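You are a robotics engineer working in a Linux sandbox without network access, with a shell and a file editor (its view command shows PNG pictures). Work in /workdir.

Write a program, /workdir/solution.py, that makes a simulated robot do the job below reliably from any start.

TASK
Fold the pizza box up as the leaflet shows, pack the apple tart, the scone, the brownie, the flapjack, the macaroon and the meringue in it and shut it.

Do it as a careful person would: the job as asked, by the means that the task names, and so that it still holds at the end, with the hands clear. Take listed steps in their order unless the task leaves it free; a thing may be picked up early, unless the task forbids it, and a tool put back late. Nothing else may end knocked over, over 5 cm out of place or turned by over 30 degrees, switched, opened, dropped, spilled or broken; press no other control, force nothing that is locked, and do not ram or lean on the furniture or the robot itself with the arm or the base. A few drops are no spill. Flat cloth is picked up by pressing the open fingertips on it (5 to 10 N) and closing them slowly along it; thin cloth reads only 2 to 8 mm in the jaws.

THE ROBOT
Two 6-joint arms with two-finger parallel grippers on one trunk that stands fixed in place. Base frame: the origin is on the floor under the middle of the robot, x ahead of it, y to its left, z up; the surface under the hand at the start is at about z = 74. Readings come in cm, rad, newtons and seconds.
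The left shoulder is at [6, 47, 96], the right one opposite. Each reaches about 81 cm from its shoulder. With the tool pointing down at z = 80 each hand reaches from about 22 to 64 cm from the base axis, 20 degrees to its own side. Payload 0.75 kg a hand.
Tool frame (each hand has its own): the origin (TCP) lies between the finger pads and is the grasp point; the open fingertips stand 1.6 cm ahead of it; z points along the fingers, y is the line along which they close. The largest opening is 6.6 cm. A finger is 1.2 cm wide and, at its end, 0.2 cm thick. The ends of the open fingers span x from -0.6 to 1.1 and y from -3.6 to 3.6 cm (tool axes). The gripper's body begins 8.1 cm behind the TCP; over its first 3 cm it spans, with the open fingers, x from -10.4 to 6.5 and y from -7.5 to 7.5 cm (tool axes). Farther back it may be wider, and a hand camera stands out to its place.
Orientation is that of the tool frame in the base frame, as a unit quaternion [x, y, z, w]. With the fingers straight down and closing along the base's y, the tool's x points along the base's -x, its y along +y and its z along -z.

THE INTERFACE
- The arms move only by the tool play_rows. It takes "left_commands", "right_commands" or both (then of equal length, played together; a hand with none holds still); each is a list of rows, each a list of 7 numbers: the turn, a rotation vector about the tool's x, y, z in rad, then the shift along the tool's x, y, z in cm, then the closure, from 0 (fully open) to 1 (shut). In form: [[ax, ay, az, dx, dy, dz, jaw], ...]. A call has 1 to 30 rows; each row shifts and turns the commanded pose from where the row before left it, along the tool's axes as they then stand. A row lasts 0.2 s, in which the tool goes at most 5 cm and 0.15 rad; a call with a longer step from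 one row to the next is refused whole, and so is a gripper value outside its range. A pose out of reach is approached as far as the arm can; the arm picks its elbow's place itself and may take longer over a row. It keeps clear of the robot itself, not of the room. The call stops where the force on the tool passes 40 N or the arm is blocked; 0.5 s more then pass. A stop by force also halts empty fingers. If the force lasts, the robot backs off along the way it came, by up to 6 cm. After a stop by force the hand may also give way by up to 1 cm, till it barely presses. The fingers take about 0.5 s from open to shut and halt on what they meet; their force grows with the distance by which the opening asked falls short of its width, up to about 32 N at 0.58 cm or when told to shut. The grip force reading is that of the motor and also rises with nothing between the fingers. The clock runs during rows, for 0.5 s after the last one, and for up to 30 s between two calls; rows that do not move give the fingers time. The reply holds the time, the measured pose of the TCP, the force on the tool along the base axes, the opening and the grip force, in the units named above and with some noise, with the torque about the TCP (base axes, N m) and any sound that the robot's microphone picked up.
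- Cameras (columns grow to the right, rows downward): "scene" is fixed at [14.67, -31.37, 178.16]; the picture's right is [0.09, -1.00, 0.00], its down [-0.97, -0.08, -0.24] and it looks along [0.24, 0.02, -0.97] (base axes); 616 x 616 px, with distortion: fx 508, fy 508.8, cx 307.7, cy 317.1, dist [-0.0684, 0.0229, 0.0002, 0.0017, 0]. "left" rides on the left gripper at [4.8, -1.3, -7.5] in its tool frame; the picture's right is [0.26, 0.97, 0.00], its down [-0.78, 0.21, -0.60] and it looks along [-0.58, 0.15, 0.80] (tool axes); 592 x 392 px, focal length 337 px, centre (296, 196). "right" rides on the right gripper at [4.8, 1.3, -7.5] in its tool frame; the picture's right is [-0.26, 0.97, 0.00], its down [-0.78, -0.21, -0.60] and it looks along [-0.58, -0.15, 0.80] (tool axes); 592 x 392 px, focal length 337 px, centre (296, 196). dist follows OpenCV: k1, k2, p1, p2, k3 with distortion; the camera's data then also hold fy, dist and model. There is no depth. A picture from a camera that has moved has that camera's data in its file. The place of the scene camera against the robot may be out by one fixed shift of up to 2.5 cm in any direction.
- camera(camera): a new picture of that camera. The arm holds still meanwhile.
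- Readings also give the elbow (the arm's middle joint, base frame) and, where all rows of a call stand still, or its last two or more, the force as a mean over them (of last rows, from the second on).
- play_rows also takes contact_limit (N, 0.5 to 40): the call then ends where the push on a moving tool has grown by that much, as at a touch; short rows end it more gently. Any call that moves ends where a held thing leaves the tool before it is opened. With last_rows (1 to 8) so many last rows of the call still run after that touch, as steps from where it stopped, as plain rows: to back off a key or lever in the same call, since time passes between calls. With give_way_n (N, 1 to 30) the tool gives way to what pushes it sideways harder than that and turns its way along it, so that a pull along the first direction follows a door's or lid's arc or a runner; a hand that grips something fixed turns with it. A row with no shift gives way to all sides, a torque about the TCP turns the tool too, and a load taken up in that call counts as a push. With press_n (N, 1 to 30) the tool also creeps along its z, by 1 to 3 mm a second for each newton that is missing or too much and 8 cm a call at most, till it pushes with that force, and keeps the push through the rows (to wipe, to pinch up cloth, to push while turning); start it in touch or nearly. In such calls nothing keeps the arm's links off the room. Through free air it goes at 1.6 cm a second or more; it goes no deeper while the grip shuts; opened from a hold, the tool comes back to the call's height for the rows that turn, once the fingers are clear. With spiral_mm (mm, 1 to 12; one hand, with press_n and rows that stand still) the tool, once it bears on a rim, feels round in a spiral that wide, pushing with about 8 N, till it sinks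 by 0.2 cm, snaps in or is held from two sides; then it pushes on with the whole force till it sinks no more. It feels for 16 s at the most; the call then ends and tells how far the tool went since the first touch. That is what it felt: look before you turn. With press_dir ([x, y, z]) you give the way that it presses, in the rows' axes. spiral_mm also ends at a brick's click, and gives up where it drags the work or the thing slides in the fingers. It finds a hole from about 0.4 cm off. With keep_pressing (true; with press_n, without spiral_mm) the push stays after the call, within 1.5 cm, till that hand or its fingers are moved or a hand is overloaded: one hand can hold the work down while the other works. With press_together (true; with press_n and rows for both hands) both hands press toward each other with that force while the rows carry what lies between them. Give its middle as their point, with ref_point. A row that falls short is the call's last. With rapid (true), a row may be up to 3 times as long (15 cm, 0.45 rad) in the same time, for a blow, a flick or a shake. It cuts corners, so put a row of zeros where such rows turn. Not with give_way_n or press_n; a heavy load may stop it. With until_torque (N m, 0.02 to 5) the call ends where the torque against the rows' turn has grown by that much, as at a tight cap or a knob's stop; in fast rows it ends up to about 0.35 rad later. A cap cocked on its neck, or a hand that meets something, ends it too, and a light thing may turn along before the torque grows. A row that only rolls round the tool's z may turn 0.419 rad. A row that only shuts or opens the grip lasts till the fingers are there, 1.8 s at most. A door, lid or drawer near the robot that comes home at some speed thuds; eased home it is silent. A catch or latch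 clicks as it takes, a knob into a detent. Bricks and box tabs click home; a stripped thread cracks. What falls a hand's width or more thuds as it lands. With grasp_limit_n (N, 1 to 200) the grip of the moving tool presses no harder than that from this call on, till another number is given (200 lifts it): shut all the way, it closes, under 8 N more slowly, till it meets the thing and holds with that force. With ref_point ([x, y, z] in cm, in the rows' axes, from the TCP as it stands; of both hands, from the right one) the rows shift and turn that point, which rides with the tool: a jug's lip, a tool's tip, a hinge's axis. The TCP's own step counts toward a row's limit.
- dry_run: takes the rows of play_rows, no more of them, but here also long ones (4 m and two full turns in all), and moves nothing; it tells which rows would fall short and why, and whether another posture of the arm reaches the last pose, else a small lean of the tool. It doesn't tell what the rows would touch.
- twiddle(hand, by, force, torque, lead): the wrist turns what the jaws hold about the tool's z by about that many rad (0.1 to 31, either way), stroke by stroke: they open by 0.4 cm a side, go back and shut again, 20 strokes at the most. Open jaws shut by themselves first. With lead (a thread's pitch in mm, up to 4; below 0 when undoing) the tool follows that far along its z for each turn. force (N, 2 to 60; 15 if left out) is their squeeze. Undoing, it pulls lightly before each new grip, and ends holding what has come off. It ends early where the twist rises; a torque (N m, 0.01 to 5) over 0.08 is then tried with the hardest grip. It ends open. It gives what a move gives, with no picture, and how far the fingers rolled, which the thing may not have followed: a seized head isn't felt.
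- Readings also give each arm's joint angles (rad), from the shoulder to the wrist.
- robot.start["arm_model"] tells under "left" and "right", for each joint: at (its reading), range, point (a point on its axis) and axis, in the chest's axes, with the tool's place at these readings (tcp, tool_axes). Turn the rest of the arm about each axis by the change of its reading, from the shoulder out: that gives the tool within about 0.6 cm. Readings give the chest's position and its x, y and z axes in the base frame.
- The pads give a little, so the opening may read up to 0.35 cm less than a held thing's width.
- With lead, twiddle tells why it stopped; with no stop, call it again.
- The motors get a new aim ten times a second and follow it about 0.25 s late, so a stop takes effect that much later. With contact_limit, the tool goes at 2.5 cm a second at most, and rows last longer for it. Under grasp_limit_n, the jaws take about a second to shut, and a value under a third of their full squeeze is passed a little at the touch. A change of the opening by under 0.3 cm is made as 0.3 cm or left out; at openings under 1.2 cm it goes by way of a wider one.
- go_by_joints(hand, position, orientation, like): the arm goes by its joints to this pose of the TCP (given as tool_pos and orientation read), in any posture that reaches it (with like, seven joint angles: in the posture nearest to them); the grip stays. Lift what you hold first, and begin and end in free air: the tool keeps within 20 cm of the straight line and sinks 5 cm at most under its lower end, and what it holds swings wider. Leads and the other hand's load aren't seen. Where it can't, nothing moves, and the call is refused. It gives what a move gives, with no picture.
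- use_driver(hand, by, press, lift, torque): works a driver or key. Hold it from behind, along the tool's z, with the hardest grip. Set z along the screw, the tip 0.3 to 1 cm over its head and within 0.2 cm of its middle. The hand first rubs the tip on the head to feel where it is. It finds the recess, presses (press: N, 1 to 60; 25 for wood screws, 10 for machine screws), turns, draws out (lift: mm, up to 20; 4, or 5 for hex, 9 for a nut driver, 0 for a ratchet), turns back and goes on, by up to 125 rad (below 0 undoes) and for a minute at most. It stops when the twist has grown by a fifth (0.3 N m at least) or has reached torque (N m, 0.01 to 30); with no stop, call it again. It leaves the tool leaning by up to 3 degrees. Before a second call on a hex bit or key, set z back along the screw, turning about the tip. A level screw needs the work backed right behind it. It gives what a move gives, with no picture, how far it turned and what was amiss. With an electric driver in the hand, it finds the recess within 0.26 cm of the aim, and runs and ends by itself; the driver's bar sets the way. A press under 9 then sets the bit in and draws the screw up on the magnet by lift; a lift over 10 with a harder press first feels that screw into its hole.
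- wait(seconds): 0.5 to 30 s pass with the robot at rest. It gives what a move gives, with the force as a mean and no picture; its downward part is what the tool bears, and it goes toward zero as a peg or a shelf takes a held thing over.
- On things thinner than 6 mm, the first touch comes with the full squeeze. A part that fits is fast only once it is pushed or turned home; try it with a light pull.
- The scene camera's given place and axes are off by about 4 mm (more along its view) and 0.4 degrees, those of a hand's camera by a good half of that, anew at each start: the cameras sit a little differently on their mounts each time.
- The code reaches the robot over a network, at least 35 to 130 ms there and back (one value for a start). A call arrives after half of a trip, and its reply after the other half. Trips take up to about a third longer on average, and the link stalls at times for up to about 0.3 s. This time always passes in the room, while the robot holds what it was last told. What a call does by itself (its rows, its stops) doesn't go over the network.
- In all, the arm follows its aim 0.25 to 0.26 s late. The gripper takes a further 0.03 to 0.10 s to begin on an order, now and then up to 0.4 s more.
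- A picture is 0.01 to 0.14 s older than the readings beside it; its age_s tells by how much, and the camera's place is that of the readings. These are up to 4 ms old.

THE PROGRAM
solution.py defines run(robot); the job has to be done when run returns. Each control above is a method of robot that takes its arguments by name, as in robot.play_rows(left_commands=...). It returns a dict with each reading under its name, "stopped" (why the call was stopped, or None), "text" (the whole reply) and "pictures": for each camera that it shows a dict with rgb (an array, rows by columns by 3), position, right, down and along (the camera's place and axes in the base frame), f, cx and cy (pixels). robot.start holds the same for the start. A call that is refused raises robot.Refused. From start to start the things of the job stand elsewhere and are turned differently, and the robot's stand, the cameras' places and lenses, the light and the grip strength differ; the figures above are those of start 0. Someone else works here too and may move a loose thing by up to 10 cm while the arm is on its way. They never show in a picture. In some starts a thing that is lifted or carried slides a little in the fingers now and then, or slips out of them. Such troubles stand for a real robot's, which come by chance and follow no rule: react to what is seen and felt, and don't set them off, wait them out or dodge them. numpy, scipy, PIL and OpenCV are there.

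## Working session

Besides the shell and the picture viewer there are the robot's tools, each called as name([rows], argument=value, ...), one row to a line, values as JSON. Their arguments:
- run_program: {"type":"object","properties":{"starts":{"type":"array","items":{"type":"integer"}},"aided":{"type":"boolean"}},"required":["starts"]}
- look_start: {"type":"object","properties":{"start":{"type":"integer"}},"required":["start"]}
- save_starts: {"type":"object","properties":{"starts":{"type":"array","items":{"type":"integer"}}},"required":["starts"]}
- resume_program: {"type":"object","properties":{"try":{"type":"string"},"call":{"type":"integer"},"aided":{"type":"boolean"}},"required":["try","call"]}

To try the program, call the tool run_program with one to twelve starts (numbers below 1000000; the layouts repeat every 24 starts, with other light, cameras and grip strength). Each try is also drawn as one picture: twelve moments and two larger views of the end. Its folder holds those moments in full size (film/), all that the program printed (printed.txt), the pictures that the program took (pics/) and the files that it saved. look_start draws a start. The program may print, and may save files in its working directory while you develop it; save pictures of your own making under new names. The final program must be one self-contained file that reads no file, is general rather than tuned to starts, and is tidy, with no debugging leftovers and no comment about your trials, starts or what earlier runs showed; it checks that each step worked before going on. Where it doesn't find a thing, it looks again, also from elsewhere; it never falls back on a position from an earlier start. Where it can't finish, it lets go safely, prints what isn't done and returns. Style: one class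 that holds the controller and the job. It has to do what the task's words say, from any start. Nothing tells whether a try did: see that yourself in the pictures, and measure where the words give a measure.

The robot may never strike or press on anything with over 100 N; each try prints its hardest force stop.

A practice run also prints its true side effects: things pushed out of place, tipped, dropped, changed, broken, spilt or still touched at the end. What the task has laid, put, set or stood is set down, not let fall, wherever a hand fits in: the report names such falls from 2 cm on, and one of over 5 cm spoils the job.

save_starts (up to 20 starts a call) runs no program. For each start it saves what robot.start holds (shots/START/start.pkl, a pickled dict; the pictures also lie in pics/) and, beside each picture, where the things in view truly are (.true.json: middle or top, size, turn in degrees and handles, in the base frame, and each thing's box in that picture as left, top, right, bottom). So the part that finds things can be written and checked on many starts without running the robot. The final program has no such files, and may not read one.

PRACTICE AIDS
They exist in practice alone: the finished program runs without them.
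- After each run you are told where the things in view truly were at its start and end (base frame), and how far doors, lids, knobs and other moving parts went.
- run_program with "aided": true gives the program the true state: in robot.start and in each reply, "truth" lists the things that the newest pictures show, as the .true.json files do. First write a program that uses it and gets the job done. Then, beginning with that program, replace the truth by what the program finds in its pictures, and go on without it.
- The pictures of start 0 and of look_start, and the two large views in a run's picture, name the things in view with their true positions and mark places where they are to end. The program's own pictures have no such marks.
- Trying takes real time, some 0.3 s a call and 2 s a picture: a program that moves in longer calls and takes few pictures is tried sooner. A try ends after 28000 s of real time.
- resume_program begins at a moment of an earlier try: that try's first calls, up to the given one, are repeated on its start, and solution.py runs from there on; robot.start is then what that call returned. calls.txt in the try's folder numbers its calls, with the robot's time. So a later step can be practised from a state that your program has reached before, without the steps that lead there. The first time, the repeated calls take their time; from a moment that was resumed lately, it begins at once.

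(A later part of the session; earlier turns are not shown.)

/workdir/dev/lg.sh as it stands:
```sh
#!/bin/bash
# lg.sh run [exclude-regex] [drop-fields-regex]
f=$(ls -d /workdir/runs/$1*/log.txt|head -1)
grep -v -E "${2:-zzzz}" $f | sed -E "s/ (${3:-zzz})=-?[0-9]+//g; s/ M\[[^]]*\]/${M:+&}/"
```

```bash
cd /workdir; dev/lg.sh 083_start2 zzz "Rbe|Lbe" | awk '/mark creased/,/^time/' | cut -c1-220
```

```text
== mark creased at call 508, t=778.5
-- roll_in t=778
511 on: op 6.60/0 F[1 0 2] [0.1 -1.4 7.9][-0.1 -7.6 5.6] box 40.4,-48.2,179.1 Rs=87 Fw=46 Ls=84 Wt=43 Rfe=85 Iw=39 Lfe=85
512 lever (-0.3, 6.9, 6.6, 20, 0): op 6.60/0 F[1 1 2] [0.1 -0.3 6.9][-0.1 -6.5 4.7] box 40.4,-48.2,179.1 Rs=87 Fw=46 Ls=84 Wt=52 Rfe=85 Iw=48 Lfe=85
513 lever (0.9, 6.6, 6.1, 20, 0): op 6.10/0 F[3 3 -1] [0.1 0.7 6.5][0. -5. 4.4] box 40.4,-48.2,179.1 Rs=87 Fw=54 Ls=84 Wt=55 Rfe=85 Iw=51 Lfe=85
514 lever (1.9, 6.4, 5.5, 20, 0): op 5.47/0 F[4 2 -1] [0.1 1.7 6.4][0. -3.5 4.5] box 40.3,-48.3,179.1 Rs=87 Fw=57 Ls=84 Wt=57 Rfe=86 Iw=53 Lfe=85
515 lever (2.9, 6.2, 5.0, 20, 0): op 4.90/1 F[4 2 -2] [0.1 2.2 6.2][0.1 -2.4 4.5] box 40.4,-48.9,178.9 Rs=87 Fw=62 Ls=84 Wt=57 Rfe=86 Iw=53 Lfe=90
516 lever (3.9, 6.0, 4.5, 20, 0): op 4.63/1 F[3 2 0] [0. 2.2 6. ][0. -2.2 4.4] box 40.3,-49.8,178.9 Rs=87 Fw=64 Ls=84 Wt=56 Rfe=87 Iw=54 Lfe=93
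517 lever (5.2, 5.6, 4.4, 20, 0): op 4.37/1 F[2 1 1] [0.1 2.6 5.7][0.1 -1.5 4.2] box 40.3,-50.5,178.8 Rs=87 Fw=71 Ls=86 Wt=56 Rfe=87 Iw=54 Lfe=101
518 lever (6.3, 5.1, 4.4, 20, 1): op 4.39/1 F[1 2 5] [0. 3.1 5.3][0. -1. 3.8] box 40.3,-51.1,178.8 Rs=87 Fw=77 Ls=89 Wt=57 Rfe=88 Iw=55 Lfe=108
519 lever (7.2, 4.7, 4.4, 20, 2): op 4.39/2 F[-1 5 11] [0.1 3.5 4.9][0.1 -0.7 3.4] box 40.3,-51.2,178.8 Rs=87 Fw=81 Ls=92 Wt=57 Rfe=89 Iw=56 Lfe=113
520 lever (8.0, 4.2, 4.4, 20, 3): op 4.37/1 F[-3 9 23] [-0. 3.6 4.8][0. -0.5 3.3] box 40.3,-51.2,178.8 Rs=87 Fw=82 Ls=92 Wt=50 Rfe=89 Iw=64 Lfe=113
522 off: op 4.32/0 F[-1 0 -3] [0.1 1.4 10. ][0. -2.6 8.5] box 40.2,-54.7,179.4 Rs=87 Fw=46 Ls=86 Wt=50 Rfe=85 Iw=48 Lfe=85
525 LOOK27 q 0.66 err [-0.08  0.26] -0.3 Fw=50/46 Iw=28/48
   CHEAT inner wall 28 -> 43
-- slide_box right side 42 -44 180 t=799
527 astride: op 2.45/0 F[1 0 2] [-0.8 3.7 2.9][1.7 3.7 2.8] box 40.2,-54.7,179.4 Rs=87 Fw=46 Ls=86 Wt=50 Rfe=85 Iw=48
528 gripped: op 0.19/33 F[0 0 3] [0.1 3.7 2.8][0.3 3.7 2.7] box 40.1,-54.7,179.4 Rs=87 Fw=46 Ls=86 Wt=50 Rfe=85 Iw=48
529 carried: op 0.19/33 F[-1 1 -1] [0.2 3.7 2.9][0.4 3.7 2.9] box 42.1,-44.4,179.7 Rs=86 Fw=46 Ls=86 Wt=50 Rfe=85 Iw=48
533 LOOK28 q 0.71 err [-0.02  0.29] -0.7 Rs=85/86
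-- roll_in t=832
536 on: op 6.58/0 F[0 1 3] [-0.1 0. 6.9][-0.2 -6.1 4.6] box 42.1,-44.4,179.7 Rs=86 Fw=46 Ls=86 Wt=54 Rfe=85 Iw=51 Lfe=85
537 lever (0.9, 6.6, 6.1, 20, 0): op 6.26/0 F[3 3 -2] [-0.1 0.7 6.3][-0.1 -5.2 4.2] box 42.1,-44.4,179.7 Rs=86 Fw=50 Ls=86 Wt=57 Rfe=85 Iw=54 Lfe=85
538 lever (1.9, 6.4, 5.5, 20, 0): op 5.66/0 F[3 3 -2] [-0.1 1.7 6.3][-0.1 -3.7 4.3] box 42.1,-44.4,179.7 Rs=86 Fw=56 Ls=86 Wt=58 Rfe=85 Iw=54 Lfe=85
539 lever (2.9, 6.2, 5.0, 20, 0): op 5.06/0 F[3 2 -1] [-0. 2.1 6.1][-0.1 -2.7 4.4] box 42.1,-44.9,179.5 Rs=86 Fw=59 Ls=86 Wt=58 Rfe=86 Iw=55 Lfe=87
540 lever (3.9, 6.0, 4.5, 20, 0): op 4.51/0 F[4 3 -1] [-0.1 2.1 5.8][-0.1 -2.2 4.3] box 42.1,-45.9,179.8 Rs=86 Fw=64 Ls=86 Wt=58 Rfe=88 Iw=55 Lfe=91
541 lever (5.2, 5.6, 4.4, 20, 0): op 4.51/1 F[3 4 0] [-0.1 2.7 5.6][-0.1 -1.6 4.1] box 42.1,-46.6,179.9 Rs=87 Fw=69 Ls=87 Wt=58 Rfe=92 Iw=56 Lfe=96
542 lever (6.3, 5.1, 4.4, 20, 1): op 4.54/1 F[1 3 2] [-0.1 3.4 5.1][-0.1 -0.9 3.6] box 42.1,-46.8,179.8 Rs=88 Fw=77 Ls=90 Wt=58 Rfe=88 Iw=56 Lfe=106
543 lever (7.2, 4.7, 4.4, 20, 2): op 4.54/2 F[0 3 6] [-0.1 3.6 4.9][-0.1 -0.7 3.3] box 42.1,-47.3,179.9 Rs=88 Fw=79 Ls=92 Wt=58 Rfe=89 Iw=58 Lfe=108
544 lever (8.0, 4.2, 4.4, 20, 3): op 4.34/27 F[-2 5 16] [-0.1 3.6 4.6][-0.1 -0.4 3.1] box 42.1,-47.3,179.9 Rs=88 Fw=83 Ls=92 Wt=38 Rfe=89 Iw=80 Lfe=108
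545 lever (8.6, 3.6, 4.3, 20, 4): op 4.32/12 F[0 1 1] [0.1 1.8 3.1][0.1 -2.3 1.7] box 42.0,-51.1,179.9 Rs=88 Fw=47 Ls=86 Wt=44 Rfe=86 Iw=54 Lfe=85
  [546] STOP row 2: the held thing left the tool; the commanded pose is now the mea
547 lever (8.9, 2.9, 4.0, 17, 4): op 4.03/0 F[0 1 -2] [-0.1 0.4 2.7][-0.2 -3.4 1.5] box 41.8,-52.8,179.7 Rs=88 Fw=39 Ls=86 Wt=40 Rfe=85 Iw=46 Lfe=85
548 lever (8.2, 2.1, 3.3, 13, 3): op 3.22/0 F[2 0 -2] [-0.2 -0.3 2.2][-0.3 -3.5 1.5] box 41.8,-52.8,179.7 Rs=88 Fw=39 Ls=86 Wt=40 Rfe=85 Iw=46 Lfe=85
549 lever (7.5, 1.6, 2.5, 10, 2): op 2.64/0 F[2 0 -2] [-0.4 -1.1 2. ][-0.4 -3.7 1.5] box 41.8,-53.0,179.5 Rs=88 Fw=38 Ls=86 Wt=39 Rfe=85 Iw=43 Lfe=85
550 lever (6.8, 1.3, 1.7, 5, 1): op 2.02/8 F[0 0 3] [-0.4 -1.6 1.9][-0.5 -3.6 1.8] box 41.9,-52.9,179.2 Rs=88 Fw=40 Ls=86 Wt=40 Rfe=85 Iw=38 Lfe=85
551 lever (6.0, 1.3, 0.9, 0, 0): op 1.97/9 F[1 -2 6] [-0.5 -1.5 2.1][-0.5 -3.5 2.1] box 42.0,-52.6,179.1 Rs=88 Fw=45 Ls=86 Wt=40 Rfe=85 Iw=37 Lfe=84
552 pinch: op 1.58/19 F[0 -2 7] [-0.5 -1.5 2.4][-0.5 -3.1 2.4] box 42.0,-52.4,178.5 Rs=88 Fw=51 Ls=86 Wt=37 Rfe=86 Iw=29 Lfe=84
554 ease: op 1.68/6 F[1 0 9] [-0.5 -1.5 2.4][-0.5 -3.2 2.4] box 42.0,-52.4,178.5 Rs=88 Fw=50 Ls=86 Wt=38 Rfe=86 Iw=31 Lfe=84
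556 off: op 2.98/0 F[0 0 -2] [-0.2 -0.8 8.2][-0.2 -3.8 8.3] box 42.0,-52.4,178.5 Rs=88 Fw=45 Ls=86 Wt=40 Rfe=85 Iw=38 Lfe=84
559 LOOK29 q 0.73 err [0.19 2.13] -0.4 Fw=72/45 Iw=83/38
   CHEAT front wall 72 -> 45
   CHEAT inner wall 83 -> 22
   CHEAT pose
-- slide_box right side 42 -44 180 t=869
561 astride: op 2.38/0 F[-2 1 2] [-0.7 4. 2.9][1.7 4. 2.7] box 42.0,-52.4,178.5 Rs=88 Fw=45 Ls=86 Wt=40 Rfe=85 Iw=38
562 gripped: op 0.19/33 F[-2 1 2] [0.2 4. 2.8][0.4 4. 2.8] box 41.9,-52.5,178.2 Rs=85 Fw=45 Ls=86 Wt=40 Rfe=85 Iw=38
563 carried: op 0.19/33 F[1 0 -2] [0.3 4. 2.9][0.4 4. 2.9] box 42.3,-44.2,179.1 Rs=84 Fw=45 Ls=86 Wt=40 Rfe=85 Iw=38
567 LOOK30 q 0.78 err [-0.   -0.25] -0.1 Rs=83/84
-- roll_in t=886
570 on: op 6.60/0 F[0 1 2] [-0.1 -0.9 7.9][-0.1 -7.1 5.6] box 42.3,-44.2,179.1 Rs=84 Fw=39 Ls=86 Wt=47 Rfe=85 Iw=46 Lfe=84
571 lever (-0.3, 6.9, 6.6, 20, 0): op 6.60/0 F[0 0 2] [-0.1 0. 6.9][-0.1 -6.2 4.6] box 42.3,-44.2,179.1 Rs=84 Fw=39 Ls=86 Wt=55 Rfe=85 Iw=54 Lfe=84
572 lever (0.9, 6.6, 6.1, 20, 0): op 6.10/0 F[4 3 -1] [-0. 1.1 6.4][-0. -4.6 4.4] box 42.3,-44.2,179.1 Rs=84 Fw=48 Ls=86 Wt=58 Rfe=85 Iw=55 Lfe=84
573 lever (1.9, 6.4, 5.5, 20, 0): op 5.50/0 F[3 2 -2] [-0. 2.1 6.2][-0. -3.1 4.3] box 42.3,-44.2,179.1 Rs=85 Fw=54 Ls=86 Wt=56 Rfe=90 Iw=54 Lfe=85
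574 lever (2.9, 6.2, 5.0, 20, 0): op 4.99/3 F[2 0 -2] [-0. 1.4 6. ][-0. -3.3 4.3] box 42.3,-45.9,179.1 Rs=85 Fw=50 Ls=86 Wt=50 Rfe=85 Iw=48 Lfe=85
575 lever (3.9, 6.0, 4.5, 20, 0): op 4.92/8 F[4 3 1] [-0. 1.3 5.8][-0. -3.3 4.2] box 42.2,-47.4,179.4 Rs=85 Fw=49 Ls=86 Wt=46 Rfe=85 Iw=53 Lfe=85
576 lever (5.2, 5.6, 4.4, 20, 0): op 4.87/10 F[2 2 0] [-0. 1. 5.7][-0. -3.6 4. ] box 42.3,-48.8,179.7 Rs=85 Fw=46 Ls=86 Wt=47 Rfe=85 Iw=56 Lfe=85
577 lever (6.3, 5.1, 4.4, 20, 1): op 4.82/8 F[2 2 1] [0. 0.6 5.2][0. -3.9 3.5] box 42.3,-50.1,179.4 Rs=85 Fw=40 Ls=86 Wt=48 Rfe=84 Iw=60 Lfe=85
578 lever (7.2, 4.7, 4.4, 20, 2): op 4.78/9 F[1 1 3] [0. 0.3 4.7][-0. -4.2 3.1] box 42.2,-51.4,179.5 Rs=85 Fw=33 Ls=86 Wt=52 Rfe=84 Iw=63 Lfe=85
579 lever (8.0, 4.2, 4.4, 20, 3): op 4.66/8 F[1 2 3] [0. -0.3 4. ][-0. -4.7 2.4] box 42.1,-52.8,179.5 Rs=85 Fw=24 Ls=86 Wt=54 Rfe=84 Iw=67 Lfe=84
580 lever (8.6, 3.6, 4.3, 20, 4): op 4.61/8 F[0 2 4] [-0. -0.6 3.4][-0.1 -4.9 1.8] box 42.1,-53.6,180.1 Rs=85 Fw=17 Ls=86 Wt=57 Rfe=84 Iw=70 Lfe=84
  [581] STOP row 2: the held thing left the tool; the commanded pose is now the mea
582 lever (8.9, 2.9, 4.0, 17, 4): op 3.96/0 F[0 -1 -3] [-0.1 -0.7 2.8][-0.2 -4.5 1.6] box 42.0,-54.1,179.9 Rs=85 Fw=30 Ls=86 Wt=48 Rfe=84 Iw=47 Lfe=84
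583 lever (8.2, 2.1, 3.3, 13, 3): op 3.41/0 F[4 1 -3] [-0.4 -1.3 2.4][-0.4 -4.6 1.6] box 42.0,-54.1,179.9 Rs=85 Fw=29 Ls=86 Wt=47 Rfe=84 Iw=46 Lfe=84
584 lever (7.5, 1.6, 2.5, 10, 2): op 2.52/0 F[4 2 -1] [-0.4 -2.1 2. ][-0.5 -4.6 1.5] box 42.0,-54.1,179.9 Rs=85 Fw=27 Ls=86 Wt=45 Rfe=84 Iw=44 Lfe=84
585 lever (6.8, 1.3, 1.7, 5, 1): op 1.90/9 F[1 0 2] [-0.5 -2.4 2. ][-0.5 -4.3 1.8] box 42.1,-53.9,179.7 Rs=85 Fw=30 Ls=86 Wt=46 Rfe=84 Iw=39 Lfe=84
586 lever (6.0, 1.3, 0.9, 0, 0): op 1.87/8 F[2 -1 4] [-0.4 -2.4 2.1][-0.5 -4.2 2.1] box 42.3,-53.6,179.5 Rs=85 Fw=34 Ls=86 Wt=48 Rfe=84 Iw=38 Lfe=84
587 pinch: op 1.80/21 F[0 -2 5] [-0.4 -2.4 2.2][-0.5 -4.2 2.2] box 42.3,-53.6,179.4 Rs=85 Fw=34 Ls=86 Wt=49 Rfe=84 Iw=36 Lfe=84
589 ease: op 1.85/5 F[2 0 3] [-0.5 -2.4 2.1][-0.5 -4.3 2.1] box 42.3,-53.6,179.4 Rs=85 Fw=33 Ls=86 Wt=50 Rfe=84 Iw=37 Lfe=84
591 off: op 3.05/0 F[1 0 -3] [-0.2 -1.7 8. ][-0.2 -4.8 8. ] box 42.3,-53.6,179.4 Rs=85 Fw=33 Ls=86 Wt=48 Rfe=84 Iw=38 Lfe=84
594 LOOK31 q 0.79 err [0.01 0.23] -0.1 Fw=37/33 Iw=24/38
   CHEAT inner wall 24 -> 31
UNFINISHED the front wall is not locked
time 945.0
```

```bash
cd /workdir; dev/lg.sh 083_start16 zzz "Rbe|Lbe" | awk '/mark creased/,/^time/' | cut -c1-200; ls runs | tail -50; ls runs/083_start2 runs/083_start2/film
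```

```text
== mark creased at call 494, t=777.1
-- roll_in t=777
497 on: op 6.57/0 F[0 0 2] [-0.2 -0.8 8. ][-0.3 -7. 5.8] box 39.6,-46.9,180.2 Rfe=85 Rs=86 Wt=31 Iw=48 Fw=52 Ls=86 Lfe=85
498 lever (-0.3, 6.9, 6.6, 20, 0): op 6.57/0 F[0 0 2] [-0.2 -0.2 6.9][-0.3 -6.4 4.7] box 39.6,-46.9,180.2 Rfe=85 Rs=86 Wt=32 Iw=63 Fw=51 Ls=86 Lfe=85
499 lever (0.9, 6.6, 6.1, 20, 0): op 6.07/0 F[3 2 -1] [-0.2 0.8 6.5][-0.2 -4.9 4.5] box 39.6,-46.9,180.2 Rfe=86 Rs=86 Wt=34 Iw=65 Fw=59 Ls=86 Lfe=86
500 lever (1.9, 6.4, 5.5, 20, 0): op 5.45/0 F[4 4 0] [-0.2 1.8 6.3][-0.2 -3.3 4.4] box 39.6,-46.9,180.3 Rfe=86 Rs=86 Wt=35 Iw=67 Fw=66 Ls=86 Lfe=86
501 lever (2.9, 6.2, 5.0, 20, 0): op 5.15/0 F[3 2 -2] [-0.2 2.8 6.2][-0.2 -2. 4.4] box 39.6,-46.9,180.3 Rfe=87 Rs=86 Wt=36 Iw=68 Fw=68 Ls=86 Lfe=87
502 lever (3.9, 6.0, 4.5, 20, 0): op 4.49/0 F[1 1 -1] [-0.2 2.5 5.9][-0.2 -1.7 4.3] box 39.6,-48.1,180.0 Rfe=87 Rs=86 Wt=36 Iw=70 Fw=70 Ls=86 Lfe=87
503 lever (5.2, 5.6, 4.4, 20, 0): op 4.49/1 F[4 2 -1] [-0.2 2.7 5.6][-0.2 -1.5 4.1] box 39.6,-49.2,180.2 Rfe=87 Rs=86 Wt=37 Iw=72 Fw=71 Ls=86 Lfe=87
504 lever (6.3, 5.1, 4.4, 20, 1): op 4.52/1 F[0 1 2] [-0.2 3. 5.2][-0.2 -1.3 3.6] box 39.6,-50.1,179.7 Rfe=88 Rs=86 Wt=39 Iw=75 Fw=73 Ls=86 Lfe=88
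505 lever (7.2, 4.7, 4.4, 20, 2): op 4.52/1 F[0 1 3] [-0.2 3.4 4.6][-0.2 -0.8 3. ] box 39.4,-50.6,180.0 Rfe=88 Rs=87 Wt=40 Iw=78 Fw=78 Ls=87 Lfe=88
506 lever (8.0, 4.2, 4.4, 20, 3): op 4.26/1 F[1 1 5] [-0.2 3.4 4. ][-0.1 -0.6 2.5] box 39.4,-51.1,180.0 Rfe=89 Rs=88 Wt=41 Iw=83 Fw=81 Ls=88 Lfe=89
507 lever (8.6, 3.6, 4.3, 20, 4): op 4.26/1 F[2 2 4] [-0.2 3.6 3.4][-0.1 -0.4 2. ] box 39.4,-51.7,180.2 Rfe=89 Rs=88 Wt=44 Iw=86 Fw=83 Ls=88 Lfe=89
508 lever (8.9, 2.9, 4.0, 17, 4): op 3.89/1 F[3 2 2] [-0.1 3.4 2.6][-0.1 -0.3 1.5] box 39.4,-52.1,180.3 Rfe=89 Rs=89 Wt=47 Iw=91 Fw=85 Ls=89 Lfe=89
509 lever (8.2, 2.1, 3.3, 13, 3): op 3.20/2 F[3 1 1] [-0.1 2.9 1.9][-0.1 -0.2 1.2] box 39.4,-52.2,180.0 Rfe=89 Rs=89 Wt=50 Iw=99 Fw=87 Ls=89 Lfe=89
510 lever (7.5, 1.6, 2.5, 10, 2): op 2.38/2 F[1 0 2] [-0.2 2.1 1.5][-0.2 -0.2 1.1] box 39.4,-52.3,180.0 Rfe=90 Rs=89 Wt=51 Iw=108 Fw=89 Ls=89 Lfe=90
511 lever (6.8, 1.3, 1.7, 5, 1): op 1.72/3 F[3 0 -2] [-0.2 1.5 1.3][-0.2 -0.2 1.1] box 39.4,-52.4,179.7 Rfe=90 Rs=89 Wt=52 Iw=116 Fw=90 Ls=89 Lfe=90
512 lever (6.0, 1.3, 0.9, 0, 0): op 1.06/9 F[3 1 1] [-0.3 0.9 1.2][-0.3 -0.1 1.2] box 39.4,-52.2,180.0 Rfe=90 Rs=89 Wt=54 Iw=123 Fw=91 Ls=89 Lfe=90
513 pinch: op 0.82/22 F[2 0 0] [-0.2 0.8 1.2][-0.2 -0.1 1.2] box 39.4,-52.2,179.7 z74.3 t0 Rfe=90 Rs=89 Wt=58 Iw=121 Fw=91 Ls=89 Lfe=90
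515 ease: op 0.92/5 F[1 0 3] [-0.2 0.8 1.2][-0.2 -0.1 1.2] box 39.3,-52.2,179.7 Rfe=90 Rs=89 Wt=59 Iw=120 Fw=90 Ls=89 Lfe=90
517 off: op 2.87/3 F[0 1 -4] [-0.1 2.9 6.5][-0.1 -0. 6.5] box 39.1,-51.3,179.6 z78.8 t7 Rfe=90 Rs=89 Wt=45 Iw=109 Fw=88 Ls=89 Lfe=90
520 LOOK26 q 0.80 err [ 0.04 -1.06] 0.0 Fw=32/52 Iw=77/70
   CHEAT front wall 32 -> 52
   CHEAT inner wall 77 -> 47
   CHEAT pose
-- slide_box right side 42 -44 180 t=810
522 astride: op 2.38/0 F[1 -1 2] [-1.1 4.1 3. ][1.3 4.1 2.9] box 38.7,-51.0,179.7 Rfe=87 Rs=89 Wt=32 Iw=70 Fw=52 Ls=89
523 gripped: op 0.20/29 F[0 -1 4] [-0.1 4. 2.9][0.1 4. 2.9] box 38.6,-51.0,179.7 Rfe=86 Rs=89 Wt=32 Iw=69 Fw=52 Ls=89
524 carried: op 0.20/30 F[-2 1 1] [-0.1 4. 2.9][0.1 4. 2.9] box 42.2,-44.4,178.6 Rfe=86 Rs=89 Wt=32 Iw=69 Fw=51 Ls=89
528 LOOK27 q 0.88 err [0.11 0.38] -0.3 Rs=88/89
-- roll_in t=828
531 on: op 6.57/0 F[1 1 2] [-0.2 0.3 6.8][-0.2 -5.8 4.5] box 42.2,-44.4,178.6 Rfe=86 Rs=89 Wt=32 Iw=69 Fw=51 Ls=89 Lfe=87
532 lever (1.9, 6.4, 5.5, 20, 0): op 5.64/0 F[4 3 -2] [-0.2 1.6 6.4][-0.2 -3.7 4.5] box 42.2,-44.4,178.6 Rfe=87 Rs=89 Wt=33 Iw=73 Fw=58 Ls=89 Lfe=87
  [533] STOP row 4: the held thing left the tool; the commanded pose is now the mea
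534 lever (2.9, 6.2, 5.0, 20, 0): op 4.85/24 F[2 1 -2] [-0.1 1. 6.1][-0.1 -3.5 4.5] box 42.2,-45.8,178.4 z74.3 t1 Rfe=86 Rs=89 Wt=25 Iw=87 Fw=48 Ls=89 Lfe=86
535 lever (3.9, 6.0, 4.5, 20, 0): op 4.65/0 F[3 3 -1] [-0.4 1.4 6.6][-0.4 -3. 5. ] box 42.2,-46.2,178.4 Rfe=86 Rs=89 Wt=30 Iw=70 Fw=48 Ls=89 Lfe=86
536 lever (5.2, 5.6, 4.4, 20, 0): op 4.36/1 F[4 3 1] [-0.4 1.1 6.3][-0.4 -3. 4.8] box 42.1,-47.7,178.3 Rfe=85 Rs=89 Wt=35 Iw=73 Fw=44 Ls=89 Lfe=86
537 lever (6.3, 5.1, 4.4, 20, 1): op 4.36/0 F[2 3 1] [-0.4 0.6 5.7][-0.4 -3.5 4.3] box 42.0,-49.2,178.3 Rfe=85 Rs=89 Wt=36 Iw=78 Fw=36 Ls=89 Lfe=85
538 lever (7.2, 4.7, 4.4, 20, 2): op 4.39/0 F[2 2 4] [-0.4 0.3 5.4][-0.4 -3.9 4. ] box 42.0,-50.4,178.0 Rfe=85 Rs=89 Wt=36 Iw=78 Fw=31 Ls=89 Lfe=85
539 lever (8.0, 4.2, 4.4, 20, 3): op 4.36/0 F[0 2 4] [-0.4 -0.4 4.7][-0.4 -4.5 3.3] box 41.9,-51.8,178.4 Rfe=85 Rs=89 Wt=36 Iw=78 Fw=21 Ls=89 Lfe=85
540 lever (8.6, 3.6, 4.3, 20, 4): op 4.36/1 F[1 1 3] [-0.4 -0.8 4. ][-0.4 -4.9 2.6] box 41.9,-53.1,178.9 Rfe=85 Rs=89 Wt=36 Iw=78 Fw=13 Ls=89 Lfe=85
541 lever (8.9, 2.9, 4.0, 17, 4): op 4.06/1 F[4 1 -1] [-0.4 -1.5 3.1][-0.4 -5.4 2. ] box 41.8,-54.3,178.7 Rfe=84 Rs=89 Wt=32 Iw=70 Fw=23 Ls=89 Lfe=85
542 lever (8.2, 2.1, 3.3, 13, 3): op 3.30/0 F[2 2 -2] [-0.4 -2. 2.5][-0.5 -5.3 1.7] box 41.8,-54.2,178.7 Rfe=84 Rs=89 Wt=30 Iw=65 Fw=23 Ls=89 Lfe=85
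543 lever (7.5, 1.6, 2.5, 10, 2): op 2.51/0 F[4 1 -2] [-0.4 -2.7 2. ][-0.4 -5.2 1.6] box 41.8,-54.2,178.7 Rfe=84 Rs=89 Wt=28 Iw=62 Fw=22 Ls=89 Lfe=85
544 lever (6.8, 1.3, 1.7, 5, 1): op 1.68/1 F[3 0 -1] [-0.5 -3.4 1.7][-0.5 -5.1 1.6] box 41.8,-54.1,178.7 Rfe=84 Rs=89 Wt=27 Iw=59 Fw=23 Ls=89 Lfe=85
545 lever (6.0, 1.3, 0.9, 0, 0): op 1.39/7 F[2 0 0] [-0.5 -3.6 2. ][-0.5 -5. 2. ] box 41.9,-53.9,178.3 Rfe=84 Rs=89 Wt=32 Iw=54 Fw=26 Ls=89 Lfe=85
546 pinch: op 0.86/20 F[2 0 1] [-0.5 -4. 2.1][-0.5 -4.9 2.2] box 41.9,-53.9,178.3 Rfe=84 Rs=89 Wt=42 Iw=38 Fw=25 Ls=89 Lfe=85
548 ease: op 0.73/20 F[1 1 5] [-0.5 -4.1 2.1][-0.5 -4.9 2.1] box 41.8,-53.9,178.4 Rfe=84 Rs=89 Wt=47 Iw=32 Fw=24 Ls=89 Lfe=85
550 off: op 3.04/0 F[0 0 -3] [-0.4 -2.9 8. ][-0.4 -5.9 8. ] box 41.8,-53.7,178.4 Rfe=84 Rs=89 Wt=29 Iw=53 Fw=29 Ls=89 Lfe=85
553 LOOK28 q 0.74 err [0.21 3.69] -0.2 Fw=74/29 Iw=94/53
   CHEAT front wall 74 -> 29
   CHEAT inner wall 94 -> 27
   CHEAT pose
-- slide_box right side 42 -44 180 t=862
555 astride: op 2.38/0 F[1 0 1] [-1.2 3.9 2.9][1.2 4. 2.8] box 41.8,-53.7,178.4 Rfe=84 Rs=89 Wt=29 Iw=53 Fw=29 Ls=89
556 gripped: op 0.20/29 F[0 1 4] [-0. 4. 2.8][0.2 4. 2.8] box 41.8,-53.8,178.4 Rfe=84 Rs=88 Wt=29 Iw=53 Fw=29 Ls=89
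557 carried: op 0.20/28 F[0 0 -2] [0. 4. 2.9][0.2 4. 2.9] box 42.0,-44.4,179.1 Rfe=84 Rs=87 Wt=29 Iw=53 Fw=29 Ls=89
561 LOOK29 q 0.86 err [ 0.02 -0.15] -0.1 Rs=86/87
-- roll_in t=888
564 on: op 6.60/0 F[0 0 2] [-0.1 -3.2 7.3][-0.1 -9.4 5. ] box 42.0,-44.4,179.1 Rfe=84 Rs=87 Wt=29 Iw=60 Fw=25 Ls=89 Lfe=85
565 lever (-0.3, 6.9, 6.6, 20, 0): op 6.57/0 F[4 2 -1] [-0.1 -0.4 6.8][-0.1 -6.5 4.6] box 42.0,-44.4,179.1 Rfe=84 Rs=87 Wt=33 Iw=72 Fw=39 Ls=89 Lfe=85
566 lever (0.9, 6.6, 6.1, 20, 0): op 6.17/0 F[4 3 -1] [-0.1 0.9 6.5][-0.1 -4.8 4.4] box 42.0,-44.4,179.1 Rfe=84 Rs=87 Wt=33 Iw=67 Fw=40 Ls=89 Lfe=85
567 lever (1.9, 6.4, 5.5, 20, 0): op 5.48/1 F[3 2 -1] [-0.2 1.3 6.3][-0.2 -3.8 4.4] box 41.9,-44.8,179.3 Rfe=84 Rs=87 Wt=33 Iw=67 Fw=38 Ls=89 Lfe=85
568 lever (2.9, 6.2, 5.0, 20, 0): op 4.88/0 F[3 2 0] [-0.1 0.9 6.2][-0.1 -3.7 4.5] box 41.9,-46.2,179.1 Rfe=84 Rs=87 Wt=33 Iw=68 Fw=34 Ls=89 Lfe=85
569 lever (3.9, 6.0, 4.5, 20, 0): op 4.59/0 F[3 3 -1] [-0.2 0.6 6. ][-0.1 -3.7 4.4] box 41.9,-47.5,179.1 Rfe=84 Rs=87 Wt=34 Iw=70 Fw=32 Ls=89 Lfe=85
570 lever (5.2, 5.6, 4.4, 20, 0): op 4.32/1 F[2 2 -1] [-0.2 0.2 5.7][-0.1 -3.9 4.2] box 41.9,-49.2,179.3 Rfe=84 Rs=87 Wt=34 Iw=72 Fw=28 Ls=89 Lfe=85
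571 lever (6.3, 5.1, 4.4, 20, 1): op 4.32/0 F[2 3 1] [-0.1 -0.2 5.2][-0.1 -4.3 3.7] box 42.0,-50.6,179.1 Rfe=84 Rs=87 Wt=34 Iw=73 Fw=23 Ls=89 Lfe=85
572 lever (7.2, 4.7, 4.4, 20, 2): op 4.32/1 F[1 2 3] [-0.1 -0.5 4.8][-0.1 -4.6 3.3] box 41.9,-51.8,179.1 Rfe=84 Rs=87 Wt=34 Iw=73 Fw=20 Ls=89 Lfe=85
573 lever (8.0, 4.2, 4.4, 20, 3): op 4.32/0 F[0 2 2] [-0. -1.1 4. ][-0. -5.2 2.5] box 41.8,-53.3,179.1 Rfe=84 Rs=87 Wt=34 Iw=71 Fw=16 Ls=89 Lfe=85
574 lever (8.6, 3.6, 4.3, 20, 4): op 4.29/0 F[1 0 2] [-0.1 -0.8 3.3][-0.1 -4.8 1.8] box 41.8,-53.9,179.4 Rfe=84 Rs=87 Wt=32 Iw=67 Fw=28 Ls=89 Lfe=85
575 lever (8.9, 2.9, 4.0, 17, 4): op 3.99/0 F[4 1 -2] [0.1 -0.5 2.5][0. -4.3 1.3] box 41.8,-53.9,179.4 Rfe=84 Rs=87 Wt=32 Iw=67 Fw=28 Ls=89 Lfe=85
576 lever (8.2, 2.1, 3.3, 13, 3): op 3.33/0 F[3 1 -3] [-0. -1.2 1.8][-0. -4.5 1. ] box 41.8,-54.0,179.4 Rfe=84 Rs=87 Wt=31 Iw=64 Fw=29 Ls=89 Lfe=85
577 lever (7.5, 1.6, 2.5, 10, 2): op 2.64/0 F[3 1 -2] [-0. -1.9 1.4][-0. -4.5 0.9] box 41.8,-54.0,179.1 Rfe=84 Rs=87 Wt=30 Iw=62 Fw=27 Ls=89 Lfe=85
578 lever (6.8, 1.3, 1.7, 5, 1): op 2.24/9 F[1 0 4] [-0. -2.1 1.5][-0. -4.3 1.3] box 41.8,-53.9,179.0 Rfe=84 Rs=87 Wt=32 Iw=57 Fw=32 Ls=89 Lfe=85
579 lever (6.0, 1.3, 0.9, 0, 0): op 2.24/8 F[-2 -2 8] [-0.1 -2. 1.6][-0.1 -4.2 1.6] box 42.0,-53.6,178.7 Rfe=84 Rs=87 Wt=35 Iw=55 Fw=35 Ls=89 Lfe=85
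580 pinch: op 2.01/22 F[-1 -2 9] [-0.1 -2.1 1.7][-0.1 -4.1 1.7] box 42.0,-53.6,178.4 Rfe=84 Rs=87 Wt=44 Iw=42 Fw=36 Ls=89 Lfe=85
582 ease: op 2.11/6 F[1 0 7] [-0.1 -2.1 1.7][-0.1 -4.2 1.7] box 42.0,-53.6,178.4 Rfe=84 Rs=87 Wt=40 Iw=48 Fw=36 Ls=89 Lfe=85
584 off: op 3.00/0 F[1 0 -2] [0.1 -1.7 7. ][0.1 -4.7 7. ] box 41.9,-53.6,178.7 Rfe=84 Rs=87 Wt=32 Iw=53 Fw=34 Ls=89 Lfe=85
587 LOOK30 q 0.78 err [0.18 3.89] -0.2 Fw=79/34 Iw=47/53
   CHEAT front wall 79 -> 34
   CHEAT inner wall 47 -> -5
   CHEAT pose
UNFINISHED the front wall is not locked
time 936.9
043_start9
044_start9
045_start9
046_start9
047_start9
048_start9
049_start9
050_start9
051_start9
052_start9
053_start9
054_start9
055_start9
056_start9
057_start9
058_start9
059_start9
060_start9
061_start9
062_start9
063_start9
064_start9
065_start9
066_start9
067_start9
068_start9
069_start9
070_start9
071_start9
072_start9
073_start9
074_start9
075_start9
076_start9
077_start9
078_start14
078_start21
078_start5
079_start12
079_start14
079_start21
079_start5
080_start16
080_start2
080_start5
081_start16
081_start2
082_start2
083_start16
083_start2
runs/083_start2:
calls.txt
film
film.png
log.txt
looks.pkl
mark_cal.pkl
mark_creased.pkl
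mark_ears.pkl
mark_sides.pkl
pics
printed.txt
solution.py

runs/083_start2/film:
00_0s.png
01_34s.png
02_73s.png
03_120s.png
04_169s.png
05_238s.png
06_329s.png
07_455s.png
08_597s.png
09_738s.png
10_865s.png
11_945s.png
```

```bash
cd /workdir; dev/lg.sh 083_start2 "level|rolled" "Rbe|Lbe" | awk '/mark sides/,/mark creased/' | cut -c1-170
```

```text
== mark sides at call 264, t=408.1
267 LOOK14 q 0.83 err [-0.02 -0.01] 0.0 Rfe=-42/-43 Rs=93/93
-- swing_ear right front ear 152 8 t=414
269 astride: op 3.00/0 F[1 0 2] [2. -4.3 2.9][4.2 -2.3 2.9] box 40.9,-43.8,181.4 Rs=93 Ls=86 Rfe=-43 Lfe=-10
270 gripped: op 0.19/33 F[0 1 3] [3. -3.3 2.8][3.1 -3.2 2.8] box 40.9,-43.8,181.4 Rs=91 Ls=86 Rfe=-43 Lfe=-10
271 ear 8: op 0.19/34 F[-2 -1 1] [-0.5 -4.5 3. ][-0.4 -4.5 2.9] box 41.0,-43.8,181.4 Rs=88 Ls=86 Rfe=8 Lfe=-10
272 ear 59: op 0.19/33 F[-2 -2 0] [-3.7 -2.3 3. ][-3.6 -2.5 3. ] box 41.0,-43.8,180.9 Rs=88 Ls=86 Rfe=58 Lfe=-10
273 ear 110: op 0.19/33 F[3 1 -1] [-4. 1.6 2.9][-4.1 1.4 2.9] box 40.6,-43.9,180.5 Rs=88 Ls=86 Rfe=108 Lfe=-10
274 ear 152: op 0.19/33 F[3 0 1] [-1.9 4. 2.9][-2.1 3.9 2.9] box 40.6,-43.9,180.7 Rs=88 Ls=86 Rfe=151 Lfe=-10
277 off: op 2.47/0 F[-1 -1 -3] [-4.2 1. 6.7][-4.1 -1.4 6.7] box 40.8,-44.0,179.8 Rs=87 Ls=86 Rfe=85 Lfe=-10
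281 LOOK15 q 0.74 err [-0.    0.06] -0.2 Rfe=86/85 Rs=87/87
285 LOOK16 q 0.81 err [-0.02 -0.05] -0.2 Lfe=-11/-10 Ls=89/86
-- swing_ear left front ear 152 8 t=457
287 astride: op 3.00/0 F[0 0 1] [0.8 -4.1 3. ][-2.2 -3.5 2.9] box 40.8,-44.0,179.8 Rs=87 Ls=86 Rfe=85 Lfe=-10
288 gripped: op 0.19/32 F[-1 -1 2] [-0.7 -3.8 2.9][-0.9 -3.7 2.9] box 40.8,-44.0,179.9 Rs=87 Ls=87 Rfe=85 Lfe=-10
289 ear 32: op 0.19/33 F[4 2 1] [2. -3.2 3. ][1.8 -3.3 3. ] box 40.8,-44.0,179.9 Rs=87 Ls=88 Rfe=85 Lfe=31
290 ear 74: op 0.19/33 F[5 2 1] [3.7 -1. 3.1][3.7 -1.1 3.1] box 40.8,-44.0,179.9 Rs=87 Ls=88 Rfe=85 Lfe=74
291 ear 117: op 0.19/33 F[0 0 4] [3.4 1.7 3. ][3.5 1.6 3. ] box 40.7,-44.1,179.9 Rs=87 Ls=88 Rfe=85 Lfe=116
292 ear 152: op 0.19/33 F[-5 0 10] [1.8 3.3 3. ][1.9 3.2 3. ] box 40.7,-44.1,180.1 Rs=87 Ls=88 Rfe=85 Lfe=151
295 off: op 2.47/0 F[0 0 -2] [3.7 1.2 6.6][3.7 -1.3 6.6] box 40.9,-44.2,179.9 Rs=87 Ls=86 Rfe=85 Lfe=85
298 LOOK17 q 0.72 err [-0.02 -0.09] -0.5 Lfe=83/85 Ls=88/86
== mark ears at call 299, t=487.8
302 LOOK18 q 0.66 err [-0.02  0.03] -0.9 
-- prise inner wall 0.0 t=490
315 pinch b -0.54: op 5.71/20 F[1 7 28] [-0. 1. 0.5][-0.1 -4.7 0.3] box 40.9,-44.2,179.8 Rs=87 Ls=86 Rfe=85 Lfe=85
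332 off: op 6.55/0 F[0 0 -3] [0.4 0.8 4. ][0.3 -5.7 4.5] box 40.8,-44.3,179.8 Rs=87 Ls=86 Rfe=85 Iw=17 Lfe=85
335 LOOK19 q 0.71 err [-0.02  0.12] -0.6 Iw=18/17
-- prise inner wall 17.6 t=533
346 pinch b -0.52: op 5.45/9 F[-1 3 23] [0.1 1. 0.5][0. -4.4 0.4] box 40.8,-44.3,179.7 Rs=87 Ls=86 Rfe=85 Iw=17 Lfe=85
358 off: op 6.55/0 F[2 0 -2] [0.4 0.1 5.3][0.3 -6.4 5.9] box 40.7,-44.8,179.9 Rs=87 Ls=86 Rfe=84 Iw=30 Lfe=85
361 LOOK20 q 0.79 err [-0.08  0.08] -0.6 Iw=33/30
-- prise inner wall 33.3 t=570
371 pinch b -0.64: op 4.49/3 F[0 1 18] [-0. 1.1 0.5][-0.1 -3.4 0.4] box 40.7,-44.8,179.9 Rs=87 Ls=86 Wt=3 Rfe=84 Iw=37 Lfe=85
378 off: op 6.60/0 F[0 1 -2] [0.1 1. 6.5][-0.2 -5.6 7. ] box 40.6,-45.2,179.9 Rs=87 Ls=86 Rfe=84 Iw=43 Lfe=85
381 LOOK21 q 0.81 err [-0.01  0.12] -0.6 Iw=47/43
-- crease_wall_top 18 t=597
385 down inset 1.8: op 6.55/0 F[-1 2 17] [0. 1.8 0.6][-0.1 -4.7 0.5] box 40.6,-45.2,179.9 Rs=87 Ls=86 Rfe=84 Iw=43 Lfe=85
389 pinched: op 2.59/16 F[1 6 27] [-0. 1.8 0.5][-0. -0.8 0.4] box 40.6,-45.2,179.9 Rs=87 Ls=86 Wt=7 Rfe=84 Iw=77 Lfe=85
390 lift 2: op 2.54/16 F[0 8 32] [0. 1.8 0.5][-0. -0.7 0.4] box 40.6,-45.2,179.9 Rs=87 Ls=86 Wt=13 Rfe=84 Iw=76 Lfe=85
391 lift 4: op 2.54/16 F[1 8 32] [-0. 1.8 0.5][-0. -0.7 0.5] box 40.6,-45.2,179.9 Rs=87 Ls=86 Wt=16 Rfe=84 Iw=76 Lfe=85
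392 lift 7: op 2.52/16 F[-2 7 32] [-0. 1.8 0.6][-0. -0.7 0.6] box 40.6,-45.2,179.9 Rs=87 Ls=86 Wt=18 Rfe=84 Iw=76 Lfe=85
393 lift 9: op 2.52/17 F[-1 7 29] [0. 1.8 0.5][-0. -0.7 0.7] box 40.6,-45.2,179.9 Rs=87 Ls=86 Wt=20 Rfe=84 Iw=76 Lfe=85
394 lift 11: op 2.50/15 F[1 8 29] [0.1 1.8 0.6][0. -0.7 0.8] box 40.6,-45.2,179.8 Rs=87 Ls=86 Wt=23 Rfe=84 Iw=76 Lfe=85
395 lift 13: op 2.47/16 F[-1 7 27] [0. 1.8 0.6][0. -0.6 0.9] box 40.6,-45.2,179.8 Rs=87 Ls=86 Wt=26 Rfe=84 Iw=75 Lfe=85
400 pinched: op 2.57/16 F[-2 6 30] [0. 1.8 0.5][-0. -0.7 0.3] box 40.6,-45.3,179.8 Rs=87 Ls=86 Wt=16 Rfe=84 Iw=68 Lfe=84
401 lift 2: op 2.50/18 F[1 8 31] [0. 1.8 0.6][0. -0.7 0.4] box 40.6,-45.3,179.8 Rs=87 Ls=86 Wt=21 Rfe=84 Iw=68 Lfe=84
402 lift 4: op 2.47/19 F[1 8 29] [0. 1.8 0.6][0. -0.6 0.5] box 40.6,-45.3,179.8 Rs=87 Ls=86 Wt=28 Rfe=84 Iw=66 Lfe=84
403 lift 7: op 2.42/18 F[-1 7 31] [0. 1.8 0.5][0. -0.6 0.6] box 40.6,-45.3,179.8 Rs=87 Ls=86 Wt=34 Rfe=84 Iw=62 Lfe=84
404 lift 9: op 2.40/18 F[0 7 28] [0. 1.8 0.6][0. -0.6 0.7] box 40.6,-45.3,179.8 Rs=87 Ls=86 Wt=38 Rfe=84 Iw=61 Lfe=84
406 off: op 4.46/0 F[1 0 -3] [0.2 1.7 6.8][0.1 -2.7 6.7] box 40.6,-46.3,179.4 Rs=87 Ls=86 Wt=16 Rfe=84 Iw=43 Lfe=84
409 LOOK22 q 0.77 err [-0.11  0.06] -0.5 Iw=12/43
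-- crease_wall_top 19 t=637
413 down inset 1.8: op 6.53/0 F[1 3 20] [-0.2 1.8 0.6][-0.2 -4.7 0.6] box 40.6,-46.3,179.4 Rs=87 Ls=86 Wt=16 Rfe=84 Iw=43 Lfe=84
417 pinched: op 2.54/13 F[2 8 27] [-0.2 1.9 0.5][-0.3 -0.7 0.4] box 40.6,-46.3,179.4 Rs=87 Ls=86 Wt=24 Rfe=84 Iw=62 Lfe=84
418 lift 2: op 2.47/18 F[1 8 35] [-0.2 1.9 0.5][-0.2 -0.6 0.5] box 40.6,-46.3,179.4 Rs=87 Ls=86 Wt=30 Rfe=84 Iw=62 Lfe=84
419 lift 4: op 2.45/16 F[-1 7 33] [-0.2 1.9 0.5][-0.3 -0.6 0.5] box 40.6,-46.3,179.4 Rs=87 Ls=86 Wt=36 Rfe=84 Iw=59 Lfe=84
420 lift 7: op 2.42/19 F[0 7 30] [-0.2 1.9 0.5][-0.2 -0.6 0.6] box 40.6,-46.3,179.4 Rs=87 Ls=86 Wt=40 Rfe=84 Iw=59 Lfe=84
421 lift 9: op 2.38/17 F[0 7 31] [-0.2 1.9 0.6][-0.2 -0.5 0.7] box 40.6,-46.3,179.4 Rs=87 Ls=86 Wt=46 Rfe=84 Iw=58 Lfe=84
422 lift 11: op 2.33/19 F[-1 7 29] [-0.2 1.9 0.6][-0.2 -0.4 0.9] box 40.6,-46.3,179.4 Rs=87 Ls=86 Wt=51 Rfe=84 Iw=57 Lfe=84
423 lift 13: op 2.23/17 F[0 7 30] [-0.2 1.8 0.6][-0.2 -0.4 0.9] box 40.6,-46.3,179.4 Rs=87 Ls=86 Wt=60 Rfe=84 Iw=57 Lfe=84
428 pinched: op 2.45/13 F[-1 6 34] [-0.2 1.9 0.5][-0.3 -0.6 0.3] box 40.6,-46.5,179.4 Rs=87 Ls=86 Wt=37 Rfe=84 Iw=50 Lfe=84
429 lift 2: op 2.35/19 F[0 7 35] [-0.2 1.8 0.5][-0.3 -0.5 0.4] box 40.6,-46.5,179.4 Rs=87 Ls=86 Wt=48 Rfe=84 Iw=50 Lfe=84
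430 lift 4: op 2.26/19 F[1 7 29] [-0.2 1.9 0.6][-0.3 -0.4 0.6] box 40.6,-46.5,179.4 Rs=87 Ls=86 Wt=58 Rfe=84 Iw=49 Lfe=84
431 lift 7: op 2.18/19 F[0 7 30] [-0.2 1.8 0.6][-0.3 -0.3 0.6] box 40.6,-46.5,179.4 Rs=87 Ls=86 Wt=66 Rfe=84 Iw=47 Lfe=84
432 lift 9: op 2.09/19 F[-1 7 30] [-0.3 1.9 0.6][-0.3 -0.2 0.7] box 40.6,-46.5,179.4 Rs=87 Ls=86 Wt=78 Rfe=84 Iw=44 Lfe=84
434 off: op 4.54/0 F[0 0 -2] [-0.1 2.4 6.9][-0.3 -2.1 6.9] box 40.6,-46.8,179.4 Rs=87 Ls=86 Wt=39 Rfe=84 Iw=43 Lfe=84
437 LOOK23 q 0.73 err [-0.08  0.1 ] -0.4 Iw=35/43
-- fold_over wall top 83.3 158 t=677
441 down inset 4.2 to 158 lean 45: op 6.60/0 F[-1 1 19] [0.1 4.1 0.6][0. -2.5 0.6] box 40.6,-46.8,179.4 Rs=87 Ls=86 Wt=39 Rfe=84 Iw=43 Lfe=84
445 fold 158 held 150: op 2.26/0 F[-1 2 20] [0.1 4.2 0.6][0.1 2.6 2.2] box 40.5,-46.6,179.2 Rs=87 Ls=86 Wt=78 Rfe=85 Iw=82 Lfe=85
446 fold 158 held 160: op 1.68/0 F[-1 2 22] [0.1 4.2 0.6][0. 3. 1.8] box 40.4,-46.6,179.4 Rs=87 Ls=86 Wt=83 Rfe=88 Iw=85 Lfe=88
447 folded: op 1.68/0 F[-1 3 22] [0.1 4.2 0.6][0. 3. 1.8] box 40.4,-46.6,179.4 Rs=87 Ls=86 Wt=83 Rfe=88 Iw=85 Lfe=88
450 off: op 6.48/0 F[0 0 -2] [0.2 4.4 6.6][0.1 -2. 6.5] box 40.4,-46.6,179.4 Rs=87 Ls=86 Wt=46 Rfe=85 Iw=47 Lfe=85
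453 LOOK24 q 0.83 err [-0.05  0.05] -0.5 Iw=45/47
-- prise front wall 0.0 t=703
465 pinch b -0.37: op 5.76/18 F[1 7 27] [0.2 0.6 0.5][0.1 -5.1 0.3] box 40.4,-46.6,179.4 Rs=87 Ls=86 Wt=82 Rfe=85 Iw=47 Lfe=85
  [480] STOP row 3: the force on the tool passed its limit at 40 N (the readings ar
482 off: op 6.60/0 F[-1 0 -3] [0.6 0. 4.7][0.4 -6.5 5.3] box 40.3,-47.4,179.4 Rs=87 Fw=22 Ls=85 Wt=50 Rfe=85 Iw=48 Lfe=85
485 LOOK25 q 0.79 err [-0.05  0.14] -0.5 Fw=26/22 Iw=42/48
-- prise front wall 26.0 t=745
495 pinch b -0.62: op 4.92/5 F[1 1 19] [0.1 1. 0.6][0. -4. 0.3] box 40.3,-47.4,179.4 Rs=87 Fw=33 Ls=85 Wt=51 Rfe=85 Iw=48 Lfe=85
  [498] STOP row 5: the held thing left the tool; the commanded pose is now the mea
504 off: op 6.60/0 F[0 0 -3] [0.7 0.3 6.5][0.5 -6.3 7. ] box 40.4,-48.2,179.1 Rs=87 Fw=46 Ls=84 Wt=43 Rfe=85 Iw=38 Lfe=85
507 LOOK26 q 0.83 err [-0.06 -0.07] -0.5 Fw=45/46 Iw=30/38
== mark creased at call 508, t=778.5
```

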